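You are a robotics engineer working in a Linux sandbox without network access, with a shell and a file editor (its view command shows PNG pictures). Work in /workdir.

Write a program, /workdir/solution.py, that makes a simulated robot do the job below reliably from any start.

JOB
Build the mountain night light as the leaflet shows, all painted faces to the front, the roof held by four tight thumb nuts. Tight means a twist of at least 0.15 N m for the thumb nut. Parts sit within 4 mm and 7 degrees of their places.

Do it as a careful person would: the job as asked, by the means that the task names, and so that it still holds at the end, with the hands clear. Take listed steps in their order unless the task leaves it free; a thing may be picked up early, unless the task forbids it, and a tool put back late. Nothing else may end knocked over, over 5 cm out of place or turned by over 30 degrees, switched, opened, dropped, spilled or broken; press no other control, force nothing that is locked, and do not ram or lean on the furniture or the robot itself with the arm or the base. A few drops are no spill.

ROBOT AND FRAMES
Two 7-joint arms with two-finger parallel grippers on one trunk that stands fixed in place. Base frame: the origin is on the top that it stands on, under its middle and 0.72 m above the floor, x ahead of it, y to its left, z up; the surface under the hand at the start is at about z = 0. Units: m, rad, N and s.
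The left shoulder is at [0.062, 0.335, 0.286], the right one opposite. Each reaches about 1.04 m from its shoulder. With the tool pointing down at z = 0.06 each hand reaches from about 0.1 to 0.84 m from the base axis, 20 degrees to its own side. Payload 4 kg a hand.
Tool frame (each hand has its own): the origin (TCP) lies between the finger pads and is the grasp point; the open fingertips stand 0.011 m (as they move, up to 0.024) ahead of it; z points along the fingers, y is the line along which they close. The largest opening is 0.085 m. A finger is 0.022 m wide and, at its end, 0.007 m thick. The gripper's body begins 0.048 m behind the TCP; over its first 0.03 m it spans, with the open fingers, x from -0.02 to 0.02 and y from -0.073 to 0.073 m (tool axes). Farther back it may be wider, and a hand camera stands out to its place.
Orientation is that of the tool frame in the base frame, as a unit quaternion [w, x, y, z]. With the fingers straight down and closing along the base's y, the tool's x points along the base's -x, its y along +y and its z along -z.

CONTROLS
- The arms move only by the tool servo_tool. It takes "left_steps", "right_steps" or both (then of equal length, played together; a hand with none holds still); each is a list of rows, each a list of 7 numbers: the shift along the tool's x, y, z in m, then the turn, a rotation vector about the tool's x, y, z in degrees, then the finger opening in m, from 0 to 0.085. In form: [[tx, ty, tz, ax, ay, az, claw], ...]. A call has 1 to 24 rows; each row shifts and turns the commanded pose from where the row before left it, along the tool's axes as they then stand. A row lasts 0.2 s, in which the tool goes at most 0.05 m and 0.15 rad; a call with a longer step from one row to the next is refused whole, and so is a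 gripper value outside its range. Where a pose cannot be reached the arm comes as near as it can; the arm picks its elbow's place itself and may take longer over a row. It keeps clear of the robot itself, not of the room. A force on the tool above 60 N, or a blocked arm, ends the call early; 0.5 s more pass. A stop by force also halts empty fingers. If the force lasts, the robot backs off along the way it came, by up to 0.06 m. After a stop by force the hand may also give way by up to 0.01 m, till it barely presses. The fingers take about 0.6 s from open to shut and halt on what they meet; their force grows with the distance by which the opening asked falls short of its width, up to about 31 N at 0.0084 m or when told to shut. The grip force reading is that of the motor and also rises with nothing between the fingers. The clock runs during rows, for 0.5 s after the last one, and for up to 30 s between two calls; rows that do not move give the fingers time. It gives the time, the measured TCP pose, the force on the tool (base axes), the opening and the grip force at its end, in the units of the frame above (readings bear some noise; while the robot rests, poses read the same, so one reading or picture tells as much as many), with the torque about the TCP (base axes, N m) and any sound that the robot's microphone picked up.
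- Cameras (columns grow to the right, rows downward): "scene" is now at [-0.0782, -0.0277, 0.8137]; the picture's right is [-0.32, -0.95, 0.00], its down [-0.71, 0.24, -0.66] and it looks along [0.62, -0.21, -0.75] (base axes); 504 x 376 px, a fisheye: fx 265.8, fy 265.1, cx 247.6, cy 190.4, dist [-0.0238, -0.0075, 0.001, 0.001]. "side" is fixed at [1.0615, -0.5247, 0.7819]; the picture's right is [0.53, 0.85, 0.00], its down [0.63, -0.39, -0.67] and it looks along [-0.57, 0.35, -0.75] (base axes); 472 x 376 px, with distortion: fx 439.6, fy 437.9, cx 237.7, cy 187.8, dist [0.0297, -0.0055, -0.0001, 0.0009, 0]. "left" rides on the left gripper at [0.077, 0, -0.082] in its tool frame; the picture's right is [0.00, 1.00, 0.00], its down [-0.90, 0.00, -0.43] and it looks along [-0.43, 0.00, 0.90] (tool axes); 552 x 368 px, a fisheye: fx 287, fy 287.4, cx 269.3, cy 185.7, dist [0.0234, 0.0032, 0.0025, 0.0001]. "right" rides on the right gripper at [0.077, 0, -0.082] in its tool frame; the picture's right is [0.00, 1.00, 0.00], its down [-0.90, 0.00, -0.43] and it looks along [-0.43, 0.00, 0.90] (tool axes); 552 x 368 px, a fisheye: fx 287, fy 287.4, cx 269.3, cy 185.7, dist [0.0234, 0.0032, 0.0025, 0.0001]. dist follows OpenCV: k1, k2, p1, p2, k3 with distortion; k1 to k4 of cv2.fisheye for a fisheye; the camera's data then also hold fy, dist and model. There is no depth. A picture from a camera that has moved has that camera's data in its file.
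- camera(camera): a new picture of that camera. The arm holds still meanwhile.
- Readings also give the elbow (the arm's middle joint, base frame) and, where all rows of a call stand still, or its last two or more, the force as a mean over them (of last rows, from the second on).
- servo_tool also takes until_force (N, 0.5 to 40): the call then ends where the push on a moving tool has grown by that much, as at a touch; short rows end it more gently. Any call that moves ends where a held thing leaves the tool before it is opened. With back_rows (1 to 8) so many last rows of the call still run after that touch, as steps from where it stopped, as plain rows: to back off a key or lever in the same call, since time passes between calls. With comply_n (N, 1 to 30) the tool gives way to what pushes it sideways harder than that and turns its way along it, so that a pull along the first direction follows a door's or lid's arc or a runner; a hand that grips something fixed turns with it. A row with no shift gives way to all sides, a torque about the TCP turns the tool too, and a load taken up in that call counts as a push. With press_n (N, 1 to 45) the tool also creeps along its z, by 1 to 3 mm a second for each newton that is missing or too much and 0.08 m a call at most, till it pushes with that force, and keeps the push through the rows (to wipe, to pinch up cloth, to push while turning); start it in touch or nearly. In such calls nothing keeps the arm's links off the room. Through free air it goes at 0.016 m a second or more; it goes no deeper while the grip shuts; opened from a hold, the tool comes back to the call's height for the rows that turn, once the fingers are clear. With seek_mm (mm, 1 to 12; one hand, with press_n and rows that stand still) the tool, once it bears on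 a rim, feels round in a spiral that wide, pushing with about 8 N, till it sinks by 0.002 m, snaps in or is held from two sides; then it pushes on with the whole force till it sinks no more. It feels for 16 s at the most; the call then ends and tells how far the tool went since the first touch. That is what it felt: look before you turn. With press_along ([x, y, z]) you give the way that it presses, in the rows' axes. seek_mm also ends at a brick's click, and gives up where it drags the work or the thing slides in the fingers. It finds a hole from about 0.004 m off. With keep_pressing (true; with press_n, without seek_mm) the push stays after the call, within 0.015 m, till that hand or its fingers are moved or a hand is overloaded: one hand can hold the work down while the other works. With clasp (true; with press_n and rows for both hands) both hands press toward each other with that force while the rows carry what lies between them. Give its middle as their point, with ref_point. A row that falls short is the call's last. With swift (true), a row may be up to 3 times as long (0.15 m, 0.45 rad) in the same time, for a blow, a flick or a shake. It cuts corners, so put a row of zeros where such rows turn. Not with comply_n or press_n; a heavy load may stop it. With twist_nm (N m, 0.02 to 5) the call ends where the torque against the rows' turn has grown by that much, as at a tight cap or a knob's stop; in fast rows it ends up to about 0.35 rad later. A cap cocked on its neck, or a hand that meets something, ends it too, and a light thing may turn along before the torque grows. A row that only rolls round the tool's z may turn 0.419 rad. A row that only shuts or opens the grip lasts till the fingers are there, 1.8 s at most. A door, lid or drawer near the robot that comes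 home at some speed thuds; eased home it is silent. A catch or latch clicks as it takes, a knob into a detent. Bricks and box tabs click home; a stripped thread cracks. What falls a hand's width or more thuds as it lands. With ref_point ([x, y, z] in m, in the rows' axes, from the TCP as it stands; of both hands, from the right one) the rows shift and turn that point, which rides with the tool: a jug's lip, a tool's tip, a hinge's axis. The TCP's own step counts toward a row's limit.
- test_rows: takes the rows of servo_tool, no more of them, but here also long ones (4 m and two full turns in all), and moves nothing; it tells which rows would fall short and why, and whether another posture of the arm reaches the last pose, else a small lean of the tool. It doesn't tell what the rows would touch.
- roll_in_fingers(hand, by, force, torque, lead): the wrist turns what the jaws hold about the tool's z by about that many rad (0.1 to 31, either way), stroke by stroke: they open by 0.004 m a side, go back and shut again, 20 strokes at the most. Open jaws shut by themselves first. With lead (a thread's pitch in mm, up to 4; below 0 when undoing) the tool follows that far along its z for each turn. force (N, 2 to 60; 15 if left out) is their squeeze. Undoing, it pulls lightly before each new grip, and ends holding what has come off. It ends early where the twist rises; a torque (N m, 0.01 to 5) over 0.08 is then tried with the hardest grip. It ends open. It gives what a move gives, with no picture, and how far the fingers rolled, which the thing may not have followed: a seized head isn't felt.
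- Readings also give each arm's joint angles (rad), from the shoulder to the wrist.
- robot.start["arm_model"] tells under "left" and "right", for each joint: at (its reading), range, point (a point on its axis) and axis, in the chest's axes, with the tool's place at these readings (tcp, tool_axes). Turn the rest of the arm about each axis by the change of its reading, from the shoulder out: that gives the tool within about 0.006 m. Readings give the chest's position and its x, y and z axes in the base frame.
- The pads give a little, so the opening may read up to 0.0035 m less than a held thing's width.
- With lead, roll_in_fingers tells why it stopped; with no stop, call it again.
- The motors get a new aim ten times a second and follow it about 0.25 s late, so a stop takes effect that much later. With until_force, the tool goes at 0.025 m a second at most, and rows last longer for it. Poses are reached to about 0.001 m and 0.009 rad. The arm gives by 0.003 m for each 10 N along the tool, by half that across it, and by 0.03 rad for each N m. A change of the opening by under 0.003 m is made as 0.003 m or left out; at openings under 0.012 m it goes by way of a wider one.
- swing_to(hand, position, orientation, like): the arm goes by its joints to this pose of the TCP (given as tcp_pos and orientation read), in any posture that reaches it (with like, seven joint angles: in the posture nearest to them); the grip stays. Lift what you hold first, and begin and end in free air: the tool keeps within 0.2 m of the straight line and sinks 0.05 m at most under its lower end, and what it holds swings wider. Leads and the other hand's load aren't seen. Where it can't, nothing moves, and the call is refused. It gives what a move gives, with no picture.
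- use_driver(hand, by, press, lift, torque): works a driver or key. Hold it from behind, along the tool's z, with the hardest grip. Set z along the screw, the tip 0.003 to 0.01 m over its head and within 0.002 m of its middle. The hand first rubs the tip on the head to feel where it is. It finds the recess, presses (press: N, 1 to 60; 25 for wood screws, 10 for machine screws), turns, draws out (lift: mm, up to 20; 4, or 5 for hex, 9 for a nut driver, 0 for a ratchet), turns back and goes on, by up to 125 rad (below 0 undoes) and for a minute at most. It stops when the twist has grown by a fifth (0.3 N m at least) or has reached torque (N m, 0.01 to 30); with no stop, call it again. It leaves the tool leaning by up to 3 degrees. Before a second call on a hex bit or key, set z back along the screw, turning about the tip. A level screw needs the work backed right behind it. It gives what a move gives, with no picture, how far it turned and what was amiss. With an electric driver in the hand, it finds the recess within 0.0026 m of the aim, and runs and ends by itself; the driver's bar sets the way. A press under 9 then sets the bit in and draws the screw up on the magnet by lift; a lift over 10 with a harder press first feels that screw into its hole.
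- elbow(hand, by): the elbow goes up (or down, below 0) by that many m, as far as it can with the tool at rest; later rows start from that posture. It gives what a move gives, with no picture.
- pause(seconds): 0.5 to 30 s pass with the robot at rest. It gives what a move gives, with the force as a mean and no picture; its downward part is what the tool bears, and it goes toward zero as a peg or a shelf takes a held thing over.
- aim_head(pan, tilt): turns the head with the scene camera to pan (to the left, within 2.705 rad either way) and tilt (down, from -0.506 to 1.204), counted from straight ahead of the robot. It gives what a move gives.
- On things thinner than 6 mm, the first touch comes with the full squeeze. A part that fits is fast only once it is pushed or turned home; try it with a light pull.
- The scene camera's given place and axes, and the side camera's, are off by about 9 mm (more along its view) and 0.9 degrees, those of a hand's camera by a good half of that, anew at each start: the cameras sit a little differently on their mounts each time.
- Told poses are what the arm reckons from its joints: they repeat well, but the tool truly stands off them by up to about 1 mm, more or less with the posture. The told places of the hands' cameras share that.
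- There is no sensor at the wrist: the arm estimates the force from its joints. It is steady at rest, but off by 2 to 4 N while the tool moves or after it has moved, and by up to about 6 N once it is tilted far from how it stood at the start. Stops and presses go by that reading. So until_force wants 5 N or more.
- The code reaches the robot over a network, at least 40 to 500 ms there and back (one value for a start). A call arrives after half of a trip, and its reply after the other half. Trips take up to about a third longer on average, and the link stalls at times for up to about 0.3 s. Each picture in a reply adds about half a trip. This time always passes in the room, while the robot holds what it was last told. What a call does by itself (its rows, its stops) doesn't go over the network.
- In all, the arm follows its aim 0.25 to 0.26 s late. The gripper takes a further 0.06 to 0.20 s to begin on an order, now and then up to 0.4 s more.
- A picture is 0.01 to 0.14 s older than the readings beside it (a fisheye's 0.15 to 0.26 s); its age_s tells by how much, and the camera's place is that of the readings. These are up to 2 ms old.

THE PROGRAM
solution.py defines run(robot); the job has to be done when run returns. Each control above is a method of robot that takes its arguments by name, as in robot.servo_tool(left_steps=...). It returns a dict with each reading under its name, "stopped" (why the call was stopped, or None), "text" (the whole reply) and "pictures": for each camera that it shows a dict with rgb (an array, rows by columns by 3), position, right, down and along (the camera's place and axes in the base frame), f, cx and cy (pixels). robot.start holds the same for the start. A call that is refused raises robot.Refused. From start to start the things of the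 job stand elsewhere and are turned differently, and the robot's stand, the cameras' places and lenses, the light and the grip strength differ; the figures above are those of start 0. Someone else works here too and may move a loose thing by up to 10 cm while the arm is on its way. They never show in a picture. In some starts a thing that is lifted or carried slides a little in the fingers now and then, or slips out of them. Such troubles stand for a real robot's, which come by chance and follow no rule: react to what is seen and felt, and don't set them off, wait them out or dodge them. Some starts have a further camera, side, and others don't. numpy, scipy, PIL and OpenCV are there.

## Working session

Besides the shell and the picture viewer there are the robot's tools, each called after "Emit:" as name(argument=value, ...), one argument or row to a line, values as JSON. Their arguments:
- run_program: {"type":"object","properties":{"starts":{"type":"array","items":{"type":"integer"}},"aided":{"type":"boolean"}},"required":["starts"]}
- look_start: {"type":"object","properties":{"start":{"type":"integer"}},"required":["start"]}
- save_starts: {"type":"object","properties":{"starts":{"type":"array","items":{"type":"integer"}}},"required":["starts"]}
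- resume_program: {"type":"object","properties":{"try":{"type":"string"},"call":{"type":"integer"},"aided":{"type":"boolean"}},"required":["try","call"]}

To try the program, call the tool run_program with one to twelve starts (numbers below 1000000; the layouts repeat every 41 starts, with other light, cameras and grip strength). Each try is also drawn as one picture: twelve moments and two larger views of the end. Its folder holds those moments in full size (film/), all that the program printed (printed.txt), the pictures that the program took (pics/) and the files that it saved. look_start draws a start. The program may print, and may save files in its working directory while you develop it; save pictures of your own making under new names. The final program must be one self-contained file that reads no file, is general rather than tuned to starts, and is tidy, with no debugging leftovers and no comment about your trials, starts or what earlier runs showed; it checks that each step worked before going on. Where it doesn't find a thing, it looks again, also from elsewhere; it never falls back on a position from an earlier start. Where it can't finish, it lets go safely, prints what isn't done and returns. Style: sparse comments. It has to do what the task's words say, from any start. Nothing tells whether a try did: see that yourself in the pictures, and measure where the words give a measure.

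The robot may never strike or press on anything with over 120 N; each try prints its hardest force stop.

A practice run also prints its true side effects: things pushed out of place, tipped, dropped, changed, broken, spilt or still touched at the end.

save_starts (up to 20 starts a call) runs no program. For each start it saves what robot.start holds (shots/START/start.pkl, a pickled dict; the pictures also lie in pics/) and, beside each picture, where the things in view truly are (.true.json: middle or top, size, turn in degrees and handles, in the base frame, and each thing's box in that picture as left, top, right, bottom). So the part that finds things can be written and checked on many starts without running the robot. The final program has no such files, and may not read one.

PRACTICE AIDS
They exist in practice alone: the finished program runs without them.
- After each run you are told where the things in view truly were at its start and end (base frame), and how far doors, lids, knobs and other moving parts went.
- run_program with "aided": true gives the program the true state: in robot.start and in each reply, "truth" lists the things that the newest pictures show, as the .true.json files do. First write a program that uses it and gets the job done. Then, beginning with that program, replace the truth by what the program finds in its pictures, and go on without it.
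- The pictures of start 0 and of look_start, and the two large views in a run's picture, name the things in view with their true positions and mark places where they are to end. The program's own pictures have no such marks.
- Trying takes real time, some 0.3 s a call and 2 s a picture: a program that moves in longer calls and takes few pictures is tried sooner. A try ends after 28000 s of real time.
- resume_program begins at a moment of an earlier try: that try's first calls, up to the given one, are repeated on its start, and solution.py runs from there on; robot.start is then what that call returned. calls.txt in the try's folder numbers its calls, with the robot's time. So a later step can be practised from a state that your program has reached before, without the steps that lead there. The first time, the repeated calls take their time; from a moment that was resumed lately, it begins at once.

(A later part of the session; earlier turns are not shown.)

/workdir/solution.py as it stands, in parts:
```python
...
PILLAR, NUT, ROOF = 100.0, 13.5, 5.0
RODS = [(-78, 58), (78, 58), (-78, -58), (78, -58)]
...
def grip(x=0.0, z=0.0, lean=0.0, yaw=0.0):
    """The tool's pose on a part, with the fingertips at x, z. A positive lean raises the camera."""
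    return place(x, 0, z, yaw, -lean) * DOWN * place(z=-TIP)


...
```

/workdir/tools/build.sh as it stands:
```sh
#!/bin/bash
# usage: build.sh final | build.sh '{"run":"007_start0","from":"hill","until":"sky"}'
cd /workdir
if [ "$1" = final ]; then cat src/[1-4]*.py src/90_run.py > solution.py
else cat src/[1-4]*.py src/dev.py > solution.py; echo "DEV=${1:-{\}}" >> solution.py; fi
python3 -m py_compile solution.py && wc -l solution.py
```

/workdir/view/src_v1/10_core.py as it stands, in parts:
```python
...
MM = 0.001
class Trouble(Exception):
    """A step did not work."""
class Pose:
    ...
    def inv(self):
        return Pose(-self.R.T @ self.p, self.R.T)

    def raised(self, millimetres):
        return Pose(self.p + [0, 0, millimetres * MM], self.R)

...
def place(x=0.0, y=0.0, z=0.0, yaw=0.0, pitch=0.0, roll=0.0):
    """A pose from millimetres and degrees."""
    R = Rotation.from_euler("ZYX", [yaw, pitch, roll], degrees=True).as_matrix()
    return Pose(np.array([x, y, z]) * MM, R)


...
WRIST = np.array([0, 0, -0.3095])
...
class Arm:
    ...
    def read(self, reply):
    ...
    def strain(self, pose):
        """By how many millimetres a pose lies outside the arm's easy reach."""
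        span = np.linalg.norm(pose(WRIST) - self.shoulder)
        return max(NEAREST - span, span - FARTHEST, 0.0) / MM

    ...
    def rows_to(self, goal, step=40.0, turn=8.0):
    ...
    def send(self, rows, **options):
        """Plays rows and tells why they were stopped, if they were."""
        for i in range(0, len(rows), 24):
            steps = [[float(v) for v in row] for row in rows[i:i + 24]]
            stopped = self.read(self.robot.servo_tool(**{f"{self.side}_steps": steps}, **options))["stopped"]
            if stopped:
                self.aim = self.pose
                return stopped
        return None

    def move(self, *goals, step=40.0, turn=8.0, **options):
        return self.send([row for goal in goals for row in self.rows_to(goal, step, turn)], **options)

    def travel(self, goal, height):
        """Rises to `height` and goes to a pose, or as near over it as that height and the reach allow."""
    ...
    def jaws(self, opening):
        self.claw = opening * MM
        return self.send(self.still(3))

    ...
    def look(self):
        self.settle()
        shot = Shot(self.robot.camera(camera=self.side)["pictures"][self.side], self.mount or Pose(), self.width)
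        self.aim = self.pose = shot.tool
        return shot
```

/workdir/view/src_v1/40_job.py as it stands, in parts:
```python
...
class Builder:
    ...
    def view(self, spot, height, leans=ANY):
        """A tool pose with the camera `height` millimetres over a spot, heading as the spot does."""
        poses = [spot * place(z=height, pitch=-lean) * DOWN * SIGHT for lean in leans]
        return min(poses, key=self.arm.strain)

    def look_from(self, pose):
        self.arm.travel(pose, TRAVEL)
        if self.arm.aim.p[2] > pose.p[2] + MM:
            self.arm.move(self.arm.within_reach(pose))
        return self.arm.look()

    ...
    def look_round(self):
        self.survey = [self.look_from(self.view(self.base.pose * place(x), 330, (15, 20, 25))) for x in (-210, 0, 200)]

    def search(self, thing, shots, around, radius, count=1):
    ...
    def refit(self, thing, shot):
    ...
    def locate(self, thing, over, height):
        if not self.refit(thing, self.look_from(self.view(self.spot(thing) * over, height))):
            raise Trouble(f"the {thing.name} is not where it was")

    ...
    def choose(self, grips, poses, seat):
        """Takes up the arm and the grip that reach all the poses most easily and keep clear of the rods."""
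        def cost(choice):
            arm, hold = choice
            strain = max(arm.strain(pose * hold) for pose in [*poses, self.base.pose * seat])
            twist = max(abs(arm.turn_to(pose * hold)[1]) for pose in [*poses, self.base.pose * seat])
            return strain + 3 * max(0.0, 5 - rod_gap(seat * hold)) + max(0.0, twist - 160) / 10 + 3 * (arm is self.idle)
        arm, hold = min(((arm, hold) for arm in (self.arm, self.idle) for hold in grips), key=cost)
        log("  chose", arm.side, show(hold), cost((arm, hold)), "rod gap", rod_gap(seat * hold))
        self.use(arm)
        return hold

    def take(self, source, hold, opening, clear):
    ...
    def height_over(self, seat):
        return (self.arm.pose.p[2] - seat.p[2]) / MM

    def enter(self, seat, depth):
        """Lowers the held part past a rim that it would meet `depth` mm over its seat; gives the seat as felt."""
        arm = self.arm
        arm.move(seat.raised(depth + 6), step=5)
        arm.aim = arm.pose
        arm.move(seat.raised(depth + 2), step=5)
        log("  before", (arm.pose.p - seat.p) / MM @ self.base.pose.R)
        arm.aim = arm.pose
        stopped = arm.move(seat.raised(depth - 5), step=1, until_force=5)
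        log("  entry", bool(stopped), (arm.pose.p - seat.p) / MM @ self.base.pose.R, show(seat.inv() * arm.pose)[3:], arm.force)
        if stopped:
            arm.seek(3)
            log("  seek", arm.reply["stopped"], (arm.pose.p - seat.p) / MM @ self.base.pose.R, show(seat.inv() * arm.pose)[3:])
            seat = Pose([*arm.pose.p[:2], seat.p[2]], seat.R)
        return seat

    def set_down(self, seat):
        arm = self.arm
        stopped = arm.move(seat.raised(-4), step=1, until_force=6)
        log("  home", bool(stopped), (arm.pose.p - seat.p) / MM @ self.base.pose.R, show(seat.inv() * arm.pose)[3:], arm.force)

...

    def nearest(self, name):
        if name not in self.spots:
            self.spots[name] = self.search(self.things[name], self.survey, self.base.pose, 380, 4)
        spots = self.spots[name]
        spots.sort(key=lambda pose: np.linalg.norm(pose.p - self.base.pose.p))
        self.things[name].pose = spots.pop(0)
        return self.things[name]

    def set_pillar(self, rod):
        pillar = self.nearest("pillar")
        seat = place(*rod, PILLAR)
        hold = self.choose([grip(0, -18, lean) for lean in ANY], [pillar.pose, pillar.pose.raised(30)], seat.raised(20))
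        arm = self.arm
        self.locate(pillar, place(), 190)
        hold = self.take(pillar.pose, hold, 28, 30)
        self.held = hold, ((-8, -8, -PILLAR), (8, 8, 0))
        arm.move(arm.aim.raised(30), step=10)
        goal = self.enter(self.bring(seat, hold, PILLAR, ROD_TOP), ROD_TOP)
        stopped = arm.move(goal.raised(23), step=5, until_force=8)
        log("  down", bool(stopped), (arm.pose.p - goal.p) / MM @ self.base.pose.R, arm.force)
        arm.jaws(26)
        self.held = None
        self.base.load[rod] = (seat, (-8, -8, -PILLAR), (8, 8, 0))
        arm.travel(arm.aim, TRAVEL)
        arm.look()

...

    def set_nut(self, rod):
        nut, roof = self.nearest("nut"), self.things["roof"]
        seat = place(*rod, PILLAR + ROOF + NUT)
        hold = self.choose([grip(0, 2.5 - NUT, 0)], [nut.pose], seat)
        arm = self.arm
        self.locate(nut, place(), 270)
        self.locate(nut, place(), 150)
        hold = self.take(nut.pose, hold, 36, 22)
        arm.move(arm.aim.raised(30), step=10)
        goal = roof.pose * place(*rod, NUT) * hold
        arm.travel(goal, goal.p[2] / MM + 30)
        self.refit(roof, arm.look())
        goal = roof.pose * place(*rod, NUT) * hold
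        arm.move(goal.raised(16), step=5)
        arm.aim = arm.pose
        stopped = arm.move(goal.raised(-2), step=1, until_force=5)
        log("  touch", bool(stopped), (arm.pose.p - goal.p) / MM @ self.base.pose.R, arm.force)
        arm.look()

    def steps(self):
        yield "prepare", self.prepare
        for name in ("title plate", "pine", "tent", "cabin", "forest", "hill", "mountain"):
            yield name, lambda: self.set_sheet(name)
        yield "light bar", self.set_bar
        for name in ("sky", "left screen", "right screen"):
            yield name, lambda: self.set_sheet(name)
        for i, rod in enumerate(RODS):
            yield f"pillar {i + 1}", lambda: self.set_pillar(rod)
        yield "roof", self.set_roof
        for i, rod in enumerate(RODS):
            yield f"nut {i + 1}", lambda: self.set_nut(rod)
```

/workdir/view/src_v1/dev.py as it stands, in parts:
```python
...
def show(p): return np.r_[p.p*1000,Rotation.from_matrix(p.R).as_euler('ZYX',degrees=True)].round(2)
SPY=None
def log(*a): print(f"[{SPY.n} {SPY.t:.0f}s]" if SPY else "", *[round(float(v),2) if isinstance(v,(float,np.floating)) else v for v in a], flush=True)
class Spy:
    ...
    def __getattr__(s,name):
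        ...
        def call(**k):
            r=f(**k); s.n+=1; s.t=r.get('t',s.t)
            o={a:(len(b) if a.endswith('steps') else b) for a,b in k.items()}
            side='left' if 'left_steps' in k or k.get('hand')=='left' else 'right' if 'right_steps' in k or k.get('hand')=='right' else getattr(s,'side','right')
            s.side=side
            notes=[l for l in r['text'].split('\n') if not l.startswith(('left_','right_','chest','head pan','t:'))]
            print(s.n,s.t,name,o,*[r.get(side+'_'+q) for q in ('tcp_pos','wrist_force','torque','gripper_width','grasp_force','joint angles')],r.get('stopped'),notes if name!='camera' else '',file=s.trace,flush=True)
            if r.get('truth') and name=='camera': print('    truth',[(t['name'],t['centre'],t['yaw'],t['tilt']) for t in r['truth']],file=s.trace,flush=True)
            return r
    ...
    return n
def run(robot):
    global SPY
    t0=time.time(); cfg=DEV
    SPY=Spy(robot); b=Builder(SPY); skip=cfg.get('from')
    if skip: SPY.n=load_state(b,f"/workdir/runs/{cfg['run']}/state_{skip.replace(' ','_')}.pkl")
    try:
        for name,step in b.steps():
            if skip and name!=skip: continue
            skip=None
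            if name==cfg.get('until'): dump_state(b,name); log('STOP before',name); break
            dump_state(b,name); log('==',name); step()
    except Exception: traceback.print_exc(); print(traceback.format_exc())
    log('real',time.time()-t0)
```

```bash
cd /workdir && python3 - <<'EOF'
import re
p='src/10_core.py'; s=open(p).read()
s=s.replace('''            stopped = self.read(self.robot.servo_tool(**{f"{self.side}_steps": steps}, **options))["stopped"]
            if stopped:
''','''            reply = self.read(self.robot.servo_tool(**{f"{self.side}_steps": steps}, **options))
            stopped = reply["stopped"] or ("out of reach" in reply["text"] and "out of reach")
            if stopped:
''')
open(p,'w').write(s)
p='src/dev.py'; s=open(p).read()
s=s.replace('''def log(*a): print(f"[{SPY.n} {SPY.t:.0f}s]" if SPY else "", *[round(float(v),2) if isinstance(v,(float,np.floating)) else v for v in a], flush=True)''',
'''LOGF=None
def log(*a):
    global LOGF
    LOGF=LOGF or open('log.txt','w')
    print(f"[{SPY.n} {SPY.t:.0f}s]" if SPY else "", *[round(float(v),2) if isinstance(v,(float,np.floating)) else v for v in a], file=LOGF, flush=True)''')
s=s.replace('''            if name==cfg.get('until')''','''            if cfg.get('only') and not name.startswith(tuple(cfg['only'])): continue
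            if name==cfg.get('until')''')
s=s.replace('''log('==',name); step()
''','''log('==',name); step()
            if name=='prepare' and cfg.get('experiment'): globals()[cfg['experiment']](b)
''')
s=s.replace("except Exception: traceback.print_exc(); print(traceback.format_exc())","except Exception: log(traceback.format_exc()); print(traceback.format_exc()[-300:])")
s=s.replace('''def run(robot):''','''def tracking(b):
    arm=b.arm; rec=[]
    if b.base.pose.yaw<20:
        rack=b.base.pose*place(-240,-119.7,-14)
        for x,l in ((-18,14),(-30,20),(-34,22)):
            goal=rack*grip(x,5.5,l,180); arm.travel(goal,230); keep=arm.aim
            rows=arm.rows_to(goal.raised(30))+arm.rows_to(goal); arm.aim=keep
            r=b.robot.test_rows(**{arm.side+'_steps':[[float(v) for v in q] for q in rows]})
            log('test',x,l,np.linalg.norm(goal(WRIST)-arm.shoulder)*1000,r['text'][:400],[k for k in r if not k.startswith(('left','right'))])
    def note(tag):
        rec.append((tag,arm.aim.p.copy(),arm.aim.R.copy(),arm.pose.p.copy(),arm.pose.R.copy(),arm.joints.copy(),arm.force.copy()))
    def wait(tag): arm.read(b.robot.pause(seconds=0.5)); note(tag)
    P=b.base.pose*place(0,0,140)*grip()
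    arm.travel(P,230); note('arrive'); wait('wait'); wait('wait')
    for _ in range(4):
        arm.move(P.raised(10),step=5); note('up'); arm.move(P,step=2); note('down')
    wait('wait')
    for i in range(1,7): arm.move(P.raised(-2*i),step=1); note('creep')
    for d in ([1,0,0],[-1,0,0],[0,1,0],[0,-1,0]):
        for _ in range(5): arm.move(Pose(arm.aim.p+np.array(d)*0.4*MM,arm.aim.R)); note('side')
    for _ in range(3):
        arm.move(P.raised(3),P,step=1.5); note('updown')
    for i in range(6):
        q=Pose(P.p+np.array([np.cos(i*2.1),np.sin(i*2.1),0])*0.6*MM,P.R)
        arm.move(q.raised(3),q,step=1.5); note('updown shift')
    for _ in range(4): arm.move(arm.aim*place(yaw=0.2)); note('yaw')
    pickle.dump(rec,open('tracking.pkl','wb'))
def run(robot):''')
open(p,'w').write(s)

p='src/40_job.py'; s=open(p).read()
s=s.replace('''for x in (-210, 0, 200)]''','''for x in (-210, -20, 130, 280)]''')
s=s.replace('''        arm, hold = min(((arm, hold) for arm in (self.arm, self.idle) for hold in grips), key=cost)''','''        arm, hold = min(((self.arm, hold) for hold in grips), key=cost)''')
old=s[s.index('    def nearest'):s.index('    def set_pillar')]
new='''    def nearest(self, name):
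        thing = self.things[name]
        if name not in self.spots:
            shots = [self.look_from(self.view(self.base.pose * place(x, -80), 300, (10, 15, 20, 25))) for x in (170, 270)]
            self.spots[name] = self.search(thing, shots, self.base.pose * place(220, -60), 150, 4)
        spots = self.spots[name]
        spots.sort(key=lambda pose: np.linalg.norm(pose.p - self.base.pose.p))
        thing.pose = spots.pop(0)
        return thing

'''
s=s.replace(old,new)
old=s[s.index('    def set_nut'):s.index('    def steps')]
new='''    def set_nut(self, rod):
        nut, roof, arm = self.nearest("nut"), self.things["roof"], self.arm
        self.__dict__.setdefault("free", nut.pose)
        upright = grip(0, 2.5 - NUT)
        if arm.strain(nut.pose * upright) > 0:
            heading = np.degrees(np.arctan2(*(nut.pose.p - arm.shoulder)[1::-1]))
            nut.pose = place(*nut.pose.p / MM, heading)
            hold = self.choose([grip(0, 4.5 - NUT, lean) for lean in (8, 12, 16, 20)], [nut.pose], place(*rod, 200))
            self.locate(nut, place(), 150)
            hold = self.take(nut.pose, hold, 36, 22)
            arm.move(arm.aim.raised(20), step=10)
            nut.pose = place(*self.free.p / MM, heading)
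            arm.move((nut.pose * hold).raised(20))
            arm.move((nut.pose * hold).raised(3), step=5)
            self.set_down(nut.pose * hold)
            arm.jaws(36)
            arm.move(arm.aim.raised(30), step=10)
        self.locate(nut, place(), 150)
        hold = self.take(nut.pose, upright, 36, 22)
        arm.look()
        arm.move(arm.aim.raised(30), step=10)
        goal = roof.pose * place(*rod, NUT) * hold
        arm.travel(goal, goal.p[2] / MM + 30)
        self.refit(roof, arm.look())
        goal = roof.pose * place(*rod, NUT) * hold
        arm.move(goal.raised(16), step=5)
        arm.aim = arm.pose
        stopped = arm.move(goal.raised(-2), step=1, until_force=5)
        log("  touch", bool(stopped), (arm.pose.p - goal.p) / MM @ self.base.pose.R, arm.force)
        arm.look()
        index = RODS.index(rod)
        if index % 2:
            for i in range(3):
                room = 5 if i else 3
                rows = [[0, 0, 0, 0, 0, 20, 0]] * room
                arm.send(rows, press_n=5, twist_nm=0.1)
                log("  turned", arm.reply["stopped"], (arm.pose.p - goal.p) / MM @ self.base.pose.R, arm.force, arm.reply[f"{arm.side}_torque"], arm.joints[6])
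                if abs(arm.joints[6]) > 1.2 and arm.joints[6] * arm.sense < 0:
                    break
        for i in range(6):
            arm.read(self.robot.roll_in_fingers(hand=arm.side, by=(6.3 if i == 0 else 31), force=15, torque=0.25, lead=1))
            log("  rolled", (arm.pose.p - goal.p) / MM @ self.base.pose.R, arm.force, arm.width, arm.reply["stopped"],
                {k: v for k, v in arm.reply.items() if not k.startswith(("left_", "right_", "chest", "head", "text", "truth"))})
            arm.claw = arm.width * MM
            arm.look()
            if arm.reply.get("x") or self.robot.last_stop:
                break
        arm.jaws(36)
        arm.move(arm.aim.raised(30), step=10)
        self.refit(roof, arm.look())

'''
s=s.replace(old,new)
open(p,'w').write(s)
p='src/dev.py'; s=open(p).read()
s=s.replace("s.t=r.get('t',s.t)\n","s.t=r.get('t',s.t)\n            if name=='roll_in_fingers': s.last_stop=r.get('stopped')\n")
open(p,'w').write(s)
EOF
tools/build.sh '{"only":["prepare","pillar","roof","nut"],"experiment":"tracking"}'; sed -n '/def set_roof/,/def set_nut/p' solution.py | head -30
```

```text
947 solution.py
    def set_roof(self):
        roof = self.things["roof"]
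        seat = place(z=PILLAR + ROOF)
        hold = self.choose([grip(0, 5, lean) for lean in ANY], [self.spot(roof), roof.pose.raised(150)], seat)
        arm = self.arm
        self.locate(self.base, place(60), 290)
        self.locate(roof, place(60), 260)
        hold = self.take(roof.pose, hold, 26, 30)
        arm.move(arm.aim.raised(30), step=10)
        goal = self.base.pose * seat * hold
        arm.travel(goal, goal.p[2] / MM + 32)
        shot = arm.look()
        fit = Fit([shot], roof.model[:5], shot.tool * hold.inv(), (2, 2, 2, 2, 2, 2))
        log("  in hand", show(hold * shot.tool.inv() * fit.pose), fit.share, fit.expected, fit.spread)
        self.set_down(self.enter(goal, ROD_TOP - PILLAR))
        arm.jaws(26)
        arm.move(arm.aim.raised(30), step=10)
        roof.pose = self.base.pose * seat
        self.locate(roof, place(60), 190)

    def set_nut(self, rod):
```

```bash
cd /workdir && python3 - <<'EOF'
p='src/40_job.py'; s=open(p).read()
old=s[s.index('    def enter'):s.index('    def set_down')]
new='''    def enter(self, seat, depth):
        """Lowers the held part past a rim that it would meet `depth` mm over its seat; gives the seat as felt."""
        arm = self.arm
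        for x, y in ((0, 0), (0, 0), (0.8, 0), (-0.8, 0), (0, 0.8), (0, -0.8), (0.8, 0.8), (-0.8, -0.8), (0.8, -0.8), (-0.8, 0.8)):
            goal = Pose(seat.p + self.base.pose.R @ [x * MM, y * MM, 0], seat.R)
            arm.move(goal.raised(depth + 6), step=5)
            arm.aim = arm.pose
            arm.move(goal.raised(depth + 2), step=5)
            log("  before", (arm.pose.p - seat.p) / MM @ self.base.pose.R)
            arm.aim = Pose((arm.aim.p + arm.pose.p) / 2, arm.aim.R)
            stopped = arm.move(goal.raised(depth - 5), step=1, until_force=5)
            log("  entry", bool(stopped), (arm.pose.p - seat.p) / MM @ self.base.pose.R, show(seat.inv() * arm.pose)[3:], arm.force)
            if self.height_over(seat) < depth - 2.5:
                return Pose([*arm.pose.p[:2], seat.p[2]], seat.R)
        raise Trouble("it does not go in")

'''
s=s.replace(old,new); open(p,'w').write(s)
EOF
tools/build.sh '{"only":["prepare","pillar","roof","nut"],"experiment":"tracking"}'
```

```text
947 solution.py
```

Emit:
run_program(
  starts=[19,10,3,37,2],
  aided=true,
)

```text
start 19: the program ran to its end; ended at 602 s after 312 calls; force stops 0; side effects: light cabin on the floor; picture: runs/008_start19/film.png
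truly, at the start (base frame, m): night light base middle [0.449, -0.168, 0.079], turned 2.0 degrees; title plate middle [0.212, -0.295, 0.022], turned 2.0 degrees; tent figure middle [0.453, -0.295, 0.029], turned 2.0 degrees; pine figure middle [0.395, -0.297, 0.035], turned 2.0 degrees; cabin figure middle [0.513, -0.293, 0.03], turned 2.0 degrees; forest panel middle [0.211, -0.258, 0.037], turned 2.0 degrees; hill panel middle [0.21, -0.221, 0.042], turned 2.0 degrees; mountain panel middle [0.209, -0.184, 0.054], turned 2.0 degrees; sky panel middle [0.208, -0.147, 0.063], turned 2.0 degrees; side screen middle [0.207, -0.108, 0.063], turned 2.0 degrees; side screen middle [0.206, -0.069, 0.063], turned 2.0 degrees; light bar middle [0.445, -0.053, 0.021], turned 2.0 degrees; night light roof middle [0.667, -0.104, 0.034], turned 2.0 degrees; corner pillar middle [0.6, -0.22, 0.058], turned 2.0 degrees; corner pillar middle [0.648, -0.219, 0.058], turned 2.0 degrees; corner pillar middle [0.696, -0.217, 0.058], turned 2.0 degrees
truly, at the end (base frame, m): night light base middle [0.444, -0.16, 0.089], turned -19.0 degrees; title plate middle [0.213, -0.295, 0.022], turned 2.0 degrees; tent figure middle [0.478, -0.36, 0.002], turned -161.0 degrees; pine figure middle [0.395, -0.297, 0.035], turned 2.0 degrees; cabin figure middle [0.528, -0.504, -0.718], turned 172.0 degrees; forest panel middle [0.211, -0.258, 0.037], turned 2.0 degrees; hill panel middle [0.21, -0.221, 0.042], turned 2.0 degrees; mountain panel middle [0.209, -0.184, 0.054], turned 2.0 degrees; sky panel middle [0.208, -0.147, 0.063], turned 2.0 degrees; side screen middle [0.207, -0.108, 0.063], turned 2.0 degrees; side screen middle [0.206, -0.069, 0.063], turned 2.0 degrees; light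 bar middle [0.445, -0.051, 0.021], turned 0.0 degrees; night light roof middle [0.44, -0.172, 0.156], turned -19.0 degrees; corner pillar middle [0.388, -0.082, 0.104], turned -29.0 degrees; corner pillar middle [0.536, -0.133, 0.104], turned -26.0 degrees; corner pillar middle [0.351, -0.189, 0.083], turned -9.0 degrees

start 10: the program ran to its end; ended at 591 s after 338 calls; force stops 0; side effects: none; picture: runs/008_start10/film.png
truly, at the start (base frame, m): night light base middle [0.527, -0.16, 0.079], turned 5.0 degrees; title plate middle [0.299, -0.301, 0.022], turned 5.0 degrees; tent figure middle [0.539, -0.286, 0.029], turned 5.0 degrees; pine figure middle [0.481, -0.291, 0.035], turned 5.0 degrees; cabin figure middle [0.599, -0.281, 0.03], turned 5.0 degrees; forest panel middle [0.296, -0.264, 0.037], turned 5.0 degrees; hill panel middle [0.292, -0.227, 0.042], turned 5.0 degrees; mountain panel middle [0.289, -0.19, 0.054], turned 5.0 degrees; sky panel middle [0.286, -0.153, 0.063], turned 5.0 degrees; side screen middle [0.282, -0.115, 0.063], turned 5.0 degrees; side screen middle [0.279, -0.076, 0.063], turned 5.0 degrees; light bar middle [0.517, -0.045, 0.021], turned 5.0 degrees; night light roof middle [0.741, -0.083, 0.034], turned 5.0 degrees; corner pillar middle [0.682, -0.203, 0.058], turned 5.0 degrees; corner pillar middle [0.73, -0.198, 0.058], turned 5.0 degrees; corner pillar middle [0.777, -0.194, 0.058], turned 5.0 degrees
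truly, at the end (base frame, m): night light base middle [0.519, -0.125, 0.079], turned -25.0 degrees; title plate middle [0.299, -0.301, 0.022], turned 5.0 degrees; tent figure middle [0.539, -0.286, 0.029], turned 5.0 degrees; pine figure middle [0.481, -0.291, 0.035], turned 5.0 degrees; cabin figure middle [0.599, -0.281, 0.03], turned 5.0 degrees; forest panel middle [0.296, -0.264, 0.037], turned 5.0 degrees; hill panel middle [0.292, -0.227, 0.042], turned 5.0 degrees; mountain panel middle [0.289, -0.19, 0.054], turned 5.0 degrees; sky panel middle [0.286, -0.153, 0.063], turned 5.0 degrees; side screen middle [0.282, -0.115, 0.063], turned 5.0 degrees; side screen middle [0.279, -0.076, 0.063], turned 5.0 degrees; light bar middle [0.52, -0.019, 0.021], turned -35.0 degrees; night light roof middle [0.518, -0.125, 0.148], turned -25.0 degrees; corner pillar middle [0.473, -0.04, 0.084], turned -24.0 degrees; corner pillar middle [0.614, -0.107, 0.084], turned -24.0 degrees; corner pillar middle [0.424, -0.144, 0.084], turned -24.0 degrees

start 3: the program ran to its end; ended at 387 s after 243 calls; force stops 1, the hardest at 79 N; side effects: none; picture: runs/008_start3/film.png
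truly, at the start (base frame, m): night light base middle [0.495, 0.005, 0.079], turned 40.0 degrees; title plate middle [0.389, -0.242, 0.022], turned 40.0 degrees; tent figure middle [0.576, -0.092, 0.029], turned 40.0 degrees; pine figure middle [0.532, -0.13, 0.035], turned 40.0 degrees; cabin figure middle [0.622, -0.053, 0.03], turned 40.0 degrees; forest panel middle [0.365, -0.213, 0.037], turned 40.0 degrees; hill panel middle [0.341, -0.185, 0.042], turned 40.0 degrees; mountain panel middle [0.317, -0.157, 0.054], turned 40.0 degrees; sky panel middle [0.293, -0.129, 0.063], turned 40.0 degrees; side screen middle [0.268, -0.099, 0.063], turned 40.0 degrees; side screen middle [0.243, -0.069, 0.063], turned 40.0 degrees; light bar middle [0.42, 0.093, 0.021], turned 40.0 degrees; night light roof middle [0.626, 0.19, 0.034], turned 40.0 degrees; corner pillar middle [0.646, 0.058, 0.058], turned 40.0 degrees; corner pillar middle [0.683, 0.089, 0.058], turned 40.0 degrees; corner pillar middle [0.719, 0.12, 0.058], turned 40.0 degrees
truly, at the end (base frame, m): night light base middle [0.504, 0.006, 0.079], turned 57.0 degrees; title plate middle [0.389, -0.242, 0.022], turned 40.0 degrees; tent figure middle [0.576, -0.092, 0.029], turned 40.0 degrees; pine figure middle [0.532, -0.13, 0.035], turned 40.0 degrees; cabin figure middle [0.622, -0.053, 0.03], turned 40.0 degrees; forest panel middle [0.365, -0.213, 0.037], turned 40.0 degrees; hill panel middle [0.341, -0.185, 0.042], turned 40.0 degrees; mountain panel middle [0.317, -0.157, 0.054], turned 40.0 degrees; sky panel middle [0.293, -0.128, 0.063], turned 40.0 degrees; side screen middle [0.268, -0.099, 0.063], turned 40.0 degrees; side screen middle [0.243, -0.069, 0.063], turned 40.0 degrees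; light bar middle [0.42, 0.093, 0.021], turned 40.0 degrees; night light roof middle [0.504, 0.006, 0.148], turned 57.0 degrees; corner pillar middle [0.412, -0.028, 0.084], turned 55.0 degrees; corner pillar middle [0.498, 0.103, 0.084], turned 59.0 degrees; corner pillar middle [0.509, -0.091, 0.084], turned 55.0 degrees
 File "solution.py", line 635, in take
    arm.travel(pose, min(pose.p[2] / MM + clear, TRAVEL))
    ~~~~~~~~~~^^^^^^^^^^^^^^^^^^^^^^^^^^^^^^^^^^^^^^^^^^^
  File "solution.py", line 151, in travel
    raise Trouble("the arm was stopped on its way")
<run_path>.Trouble: the arm was stopped on its way

start 37: the program ran to its end; ended at 860 s after 319 calls; force stops 0; side effects: none; picture: runs/008_start37/film.png
truly, at the start (base frame, m): night light base middle [0.448, 0.035, 0.079], turned 44.0 degrees; title plate middle [0.359, -0.218, 0.022], turned 44.0 degrees; tent figure middle [0.536, -0.057, 0.029], turned 44.0 degrees; pine figure middle [0.495, -0.097, 0.035], turned 44.0 degrees; cabin figure middle [0.58, -0.015, 0.03], turned 44.0 degrees; forest panel middle [0.333, -0.192, 0.037], turned 44.0 degrees; hill panel middle [0.307, -0.165, 0.042], turned 44.0 degrees; mountain panel middle [0.282, -0.138, 0.054], turned 44.0 degrees; sky panel middle [0.256, -0.112, 0.063], turned 44.0 degrees; side screen middle [0.229, -0.083, 0.063], turned 44.0 degrees; side screen middle [0.202, -0.055, 0.063], turned 44.0 degrees; light bar middle [0.369, 0.118, 0.021], turned 44.0 degrees; night light roof middle [0.567, 0.228, 0.034], turned 44.0 degrees; corner pillar middle [0.596, 0.098, 0.058], turned 44.0 degrees; corner pillar middle [0.631, 0.131, 0.058], turned 44.0 degrees; corner pillar middle [0.665, 0.164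, 0.058], turned 44.0 degrees
truly, at the end (base frame, m): night light base middle [0.399, 0.021, 0.079], turned 28.0 degrees; title plate middle [0.359, -0.218, 0.022], turned 44.0 degrees; tent figure middle [0.536, -0.057, 0.029], turned 44.0 degrees; pine figure middle [0.495, -0.097, 0.035], turned 44.0 degrees; cabin figure middle [0.58, -0.015, 0.03], turned 44.0 degrees; forest panel middle [0.333, -0.191, 0.037], turned 44.0 degrees; hill panel middle [0.307, -0.165, 0.042], turned 44.0 degrees; mountain panel middle [0.282, -0.138, 0.054], turned 44.0 degrees; sky panel middle [0.256, -0.111, 0.063], turned 44.0 degrees; side screen middle [0.229, -0.083, 0.063], turned 44.0 degrees; side screen middle [0.202, -0.055, 0.063], turned 44.0 degrees; light bar middle [0.364, 0.121, 0.021], turned 46.0 degrees; night light roof middle [0.399, 0.021, 0.148], turned 28.0 degrees; corner pillar middle [0.303, 0.036, 0.084], turned 27.0 degrees; corner pillar middle [0.442, 0.108, 0.084], turned 26.0 degrees; corner pillar middle [0.357, -0.067, 0.084], turned 29.0 degrees

start 2: the program ran to its end; ended at 272 s after 205 calls; force stops 1, the hardest at 79 N; side effects: none; picture: runs/008_start2/film.png
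truly, at the start (base frame, m): night light base middle [0.448, -0.028, 0.079], turned 41.0 degrees; title plate middle [0.344, -0.276, 0.022], turned 41.0 degrees; tent figure middle [0.531, -0.124, 0.029], turned 41.0 degrees; pine figure middle [0.487, -0.162, 0.035], turned 41.0 degrees; cabin figure middle [0.576, -0.085, 0.03], turned 41.0 degrees; forest panel middle [0.32, -0.248, 0.037], turned 41.0 degrees; hill panel middle [0.296, -0.22, 0.042], turned 41.0 degrees; mountain panel middle [0.272, -0.192, 0.054], turned 41.0 degrees; sky panel middle [0.248, -0.164, 0.063], turned 41.0 degrees; side screen middle [0.222, -0.134, 0.063], turned 41.0 degrees; side screen middle [0.197, -0.105, 0.063], turned 41.0 degrees; light bar middle [0.372, 0.059, 0.021], turned 41.0 degrees; night light roof middle [0.577, 0.159, 0.034], turned 41.0 degrees; corner pillar middle [0.598, 0.027, 0.058], turned 41.0 degrees; corner pillar middle [0.635, 0.058, 0.058], turned 41.0 degrees; corner pillar middle [0.671, 0.09, 0.058], turned 41.0 degrees
truly, at the end (base frame, m): night light base middle [0.443, -0.016, 0.079], turned 51.0 degrees; title plate middle [0.344, -0.276, 0.022], turned 41.0 degrees; tent figure middle [0.531, -0.124, 0.029], turned 41.0 degrees; pine figure middle [0.487, -0.162, 0.035], turned 41.0 degrees; cabin figure middle [0.576, -0.085, 0.03], turned 41.0 degrees; forest panel middle [0.32, -0.248, 0.037], turned 41.0 degrees; hill panel middle [0.296, -0.22, 0.042], turned 41.0 degrees; mountain panel middle [0.272, -0.192, 0.054], turned 41.0 degrees; sky panel middle [0.248, -0.164, 0.063], turned 41.0 degrees; side screen middle [0.222, -0.134, 0.063], turned 41.0 degrees; side screen middle [0.197, -0.105, 0.063], turned 41.0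 degrees; light bar middle [0.372, 0.059, 0.021], turned 41.0 degrees; night light roof middle [0.443, -0.016, 0.148], turned 51.0 degrees; corner pillar middle [0.349, -0.039, 0.084], turned 45.0 degrees; corner pillar middle [0.447, 0.081, 0.084], turned 56.0 degrees; corner pillar middle [0.438, -0.113, 0.084], turned 55.0 degrees
 File "solution.py", line 635, in take
    arm.travel(pose, min(pose.p[2] / MM + clear, TRAVEL))
    ~~~~~~~~~~^^^^^^^^^^^^^^^^^^^^^^^^^^^^^^^^^^^^^^^^^^^
  File "solution.py", line 151, in travel
    raise Trouble("the arm was stopped on its way")
<run_path>.Trouble: the arm was stopped on its way
```

```bash
cd /workdir; cut -c1-330 runs/008_start10/log.txt | grep -v "search\|refit base"
```

```text
[0 0s] == prepare
[23 43s] calibrated right 5 0.13 [-2.25  0.29  5.6   0.2   0.16  0.17] [ 527.13 -160.27   34.18    5.18    0.      0.  ]
[37 66s] test -18 14 307.92 every row is in reach ['stopped', 'text', 'every row is in reach', 'truth', 'pictures']
[39 67s] test -30 20 327.06 every row is in reach ['stopped', 'text', 'every row is in reach', 'truth', 'pictures']
[41 68s] test -34 22 333.2 every row is in reach ['stopped', 'text', 'every row is in reach', 'truth', 'pictures']
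[92 135s] == pillar 1
[98 141s]   chose right [  0.    0.    6.3   0.    0.  180. ] 0.0 rod gap 97.37
[101 144s]   refit pillar [-0.37  0.16 -0.17  0.    0.    0.  ] 1.0 40 [0.06 0.06 0.49 0.   0.   0.  ]
[105 151s]   gripped [-0.12 -0.57  0.07] [-0.12  0.57 -0.07  0.02  0.34 -0.02] 15.9 30.4 [-2.5 -1.3  0.4]
[111 159s]   before [  0.72   0.41 117.98]
[112 162s]   entry False [ -0.02  -0.03 111.08] [ 0.02 -0.11  0.1 ] [-3.2  0.1  1.4]
[113 166s]   down False [ 0.3  -0.03 22.58] [-1.2 -0.2  0.9]
[117 170s] == pillar 2
[117 170s]   chose right [  0.    0.    6.3   0.    0.  180. ] 0.0 rod gap 97.37
[120 174s]   refit pillar [ 0.05  0.31 -0.19  0.    0.    0.  ] 1.0 40 [0.06 0.06 0.49 0.   0.   0.  ]
[124 180s]   gripped [ 0.17 -0.27  0.59] [ 0.17  0.27 -0.59  0.36 -0.   -0.11] 15.9 31.1 [ 0.  -1.   1.2]
[130 188s]   before [ -0.18  -0.3  118.61]
[131 190s]   entry False [ -0.1   -0.5  111.51] [-0.09  0.46 -0.02] [-0.6 -2.2  0.3]
[132 195s]   down False [ 0.28 -0.23 22.81] [ 0.4 -1.2  0.4]
[136 199s] == pillar 3
[136 199s]   chose right [ -3.38   0.     6.06   0.    -8.   180.  ] 0.0 rod gap 96.91
[139 202s]   refit pillar [-0.06  0.14 -0.27  0.    0.    0.  ] 1.0 40 [0.06 0.06 0.49 0.   0.   0.  ]
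[143 209s]   gripped [ 0.26  0.11 -0.3 ] [ 0.22 -0.11  0.33  0.22  0.25 -0.27] 15.9 30.6 [-0.5 -0.7 -0.2]
[149 219s]   before [ -0.43  -0.21 117.5 ]
[150 221s]   entry False [ -0.52  -0.1  110.5 ] [ 0.24  0.24 -0.16] [-0.1 -1.1  0.7]
[151 226s]   down False [ 0.63  0.35 22.8 ] [-2.3 -0.4  0.6]
[155 229s] == pillar 4
[155 229s]   chose right [ -6.7    0.     5.36   0.   -16.   180.  ] 0.0 rod gap 96.69
[158 234s]   refit pillar [ 0.32  0.18 -0.2   0.    0.    0.  ] 1.0 40 [0.06 0.06 0.49 0.   0.   0.  ]
[162 240s]   gripped [ 0.11 -0.77  0.14] [ 0.14  0.77 -0.11  0.08 -0.24 -0.03] 15.9 30.6 [-2.6 -1.   2.4]
[168 250s]   before [ -0.42  -1.   116.97]
[169 252s]   entry False [ -0.35  -0.2  111.87] [-0.1   0.01  0.13] [-1.2 -0.8  1.2]
[170 256s]   down False [ 0.76  0.64 23.47] [-2.2 -2.2  2.5]
[174 260s] == roof
[174 260s]   chose right [ -3.38   0.    29.06   0.    -8.   180.  ] 0.0 rod gap 95.53
[181 273s]   refit roof [-0.11 -0.18 -0.64 -0.01  0.    0.  ] 0.99 256 [0.05 0.03 0.25 0.   0.   0.04]
[185 280s]   gripped [ 0.14  0.48 -0.32] [ 0.09 -0.48  0.34  0.36  0.04  0.19] 14.0 30.7 [-1.  -2.   1.3]
[189 285s]   in hand [ 0.86 -0.24  1.22  0.11 -0.06 -0.07] 0.43 [113   0  12   0  12] [0.05 0.48 1.27 0.58 0.92 0.13]
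[191 287s]   before [ 0.   -0.96 18.19]
[192 290s]   entry False [ 0.77 -0.22 11.39] [-0.27  0.01  0.23] [-3.  -1.4 -0.2]
[193 294s]   home True [ 0.1  -0.01  0.09] [-0.28  0.    0.12] [-1.7 -1.9  1. ]
[198 299s]   refit roof [ 0.78 -0.14  0.04  0.2   0.    0.  ] 0.73 271 [0.04 0.03 0.19 0.   0.   0.03]
[198 299s] == nut 1
[208 312s]   refit nut [-0.1  -0.37 -0.83  0.    0.    0.  ] 0.62 48 [0.06 0.06 0.46 0.   0.   0.  ]
[212 320s]   gripped [ 0.27 -0.19  0.83] [ 0.27  0.19 -0.83  0.07 -0.13 -0.34] 22.7 30.2 [-1.3  0.1  0.3]
[218 327s]   refit roof [ 2.7   1.16 -0.15  4.26  0.    0.  ] 0.11 193 [0.29 0.12 0.22 0.   0.   0.15]
[220 332s]   touch True [0.39 0.45 8.25] [-1.9 -0.8  0.3]
[223 356s]   rolled [-0.69 -0.36  5.55] [-2.4 -1.7  0.4] 5.1 the grip shut on nothing {'stopped': 'the grip shut on nothing', 't': 356.3, 'heard': 'thud', 'fingers rolled': 3.316, 'strokes': 2, 'pictures': {}}
[229 362s]   refit roof [ 0.35  4.09 -0.64  2.47  0.    0.  ] 0.12 184 [0.23 0.16 0.3  0.   0.   0.13]
[229 362s] == nut 2
[233 367s]   refit nut [ 0.53  0.38 -0.42  0.    0.    0.  ] 0.69 48 [0.06 0.06 0.46 0.   0.   0.  ]
[237 373s]   gripped [ 1.13 -0.28  0.72] [ 1.13  0.28 -0.72  0.18  0.33 -0.36] 22.7 30.8 [-1.  -1.1  1.7]
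[243 380s]   refit roof [ 1.87 -2.31 -0.11  2.93  0.    0.  ] 0.09 127 [0.31 0.3  0.49 0.   0.   0.22]
[245 385s]   touch True [0.97 0.06 7.87] [-1.  -1.2  1.2]
[248 389s]   turned None [1.22 0.54 0.17] [-1.5 -2.4  1.9] [0.44, -0.3, -0.02] -1.11
[249 391s]   turned stopped in row 2 (right hand): the torque grew by the amount asked; the commanded pose is now the measured one [1.9  0.28 0.37] [-0.3 -1.1  1.2] [0.26, -0.11, 0.02] -1.4
[250 394s]   turned stopped in row 5 (right hand): the torque grew by the amount asked; the commanded pose is now the measured one [-1.31 -4.16  0.77] [-5.4 -3.2  1.8] [0.28, -0.11, -0.01] -2.63
[251 431s]   rolled [12.07  1.77 -0.23] [ 2.  -0.7 -0.8] 5.7 the grip shut on nothing {'stopped': 'the grip shut on nothing', 't': 430.6, 'heard': 'thud', 'fingers rolled': 3.316, 'strokes': 2, 'pictures': {}}
[257 436s]   refit roof [ 0.68  0.   -0.02  0.57  0.    0.  ] 0.05 79 [0.39 2.   0.5  0.   0.   0.32]
[257 436s] == nut 3
[257 436s]   chose right [ -3.38   0.    15.06   0.    -8.   180.  ] 0.0 rod gap 180.41
[261 441s]   refit nut [ 0.61  0.16 -0.73  0.    0.    0.  ] 0.62 48 [0.06 0.06 0.46 0.   0.   0.  ]
[265 449s]   gripped [-0.16 -0.09  0.37] [-0.1   0.09 -0.39  0.09  0.04  0.03] 22.7 31.0 [-1.6  0.2 -0.2]
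[269 457s]   home True [ 0.28 -0.59 -0.63] [ 0.09 -0.    0.03] [-2.4 -0.7  1.5]
[275 464s]   refit nut [ 0.39 -0.69 -0.37  0.    0.    0.  ] 0.6 48 [0.06 0.06 0.46 0.   0.   0.  ]
[279 470s]   gripped [-0.34  0.04 -0.33] [-0.34 -0.04  0.33 -0.01 -0.11  0.12] 22.7 30.8 [-1.1 -0.4  1.9]
[285 477s]   refit roof [ 0.    0.85  0.05 -0.69  0.    0.  ] 0.01 194 [2.   0.57 0.49 0.   0.   0.81]
[287 484s]   touch False [ 0.93  0.26 -3.18] [-0.2 -1.2  1. ]
[290 508s]   rolled [ 0.42  0.11 -6.28] [-1.9 -1.2  0. ] 0.0 the grip shut on nothing {'stopped': 'the grip shut on nothing', 't': 507.7, 'heard': 'thud', 'fingers rolled': 3.665, 'strokes': 2, 'pictures': {}}
[296 514s]   refit roof [ 0.    0.18  0.31 -0.7   0.    0.  ] 0.03 173 [2.   0.31 0.29 0.   0.   0.78]
[296 514s] == nut 4
[296 514s]   chose right [ -5.05   0.    14.77   0.   -12.   180.  ] 0.0 rod gap 178.79
[300 519s]   refit nut [ 0.71  0.48 -0.24  0.    0.    0.  ] 0.67 48 [0.06 0.06 0.46 0.   0.   0.  ]
[304 525s]   gripped [-0.2   0.01 -0.53] [-0.3  -0.01  0.47 -0.19 -0.06  0.01] 22.7 30.6 [-1.5 -1.1  0.4]
[308 532s]   home True [ 0.3   0.55 -0.04] [ 0.38  0.12 -0.06] [-1.3 -1.5  1. ]
[314 540s]   refit nut [ 0.36  0.09 -0.83  0.    0.    0.  ] 0.6 48 [0.06 0.06 0.46 0.   0.   0.  ]
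[318 546s]   gripped [ 0.4   0.41 -0.47] [ 0.4  -0.41  0.47 -0.05  0.    0.  ] 22.7 30.9 [-2.  -1.5  1.8]
[324 552s]   refit roof [-0.48 -0.03  0.01 -0.67  0.    0.  ] 0.08 133 [0.35 0.16 0.5  0.   0.   0.14]
[326 558s]   touch False [-0.68 -0.13 -2.24] [-1.1 -0.8 -0.7]
[329 562s]   turned stopped in row 3 (right hand): the torque grew by the amount asked; the commanded pose is now the measured one [ -0.78  -0.12 -12.84] [-3.4 -0.9  0.6] [0.21, -0.47, 0.0] -0.59
[330 564s]   turned stopped in row 3 (right hand): the torque grew by the amount asked; the commanded pose is now the measured one [  0.43  -0.13 -25.64] [ 1.1 -0.5 -1.5] [0.08, -0.05, 0.05] -1.3
[331 566s]   turned stopped in row 2 (right hand): the torque grew by the amount asked; the commanded pose is now the measured one [  1.12  -0.29 -32.24] [-0.2 -0.9 -0.3] [0.2, -0.28, 0.0] -1.63
[332 584s]   rolled [  1.54  -0.03 -33.74] [-0.5 -1.8  1.4] 0.0 the grip shut on nothing {'stopped': 'the grip shut on nothing', 't': 584.4, 'fingers rolled': 1.047, 'strokes': 1, 'pictures': {}}
[338 590s]   refit roof [-0.5   0.7  -0.17 -0.93  0.    0.  ] 0.08 114 [0.23 0.31 0.2  0.   0.   0.27]
[338 590s] real 1539.69
```

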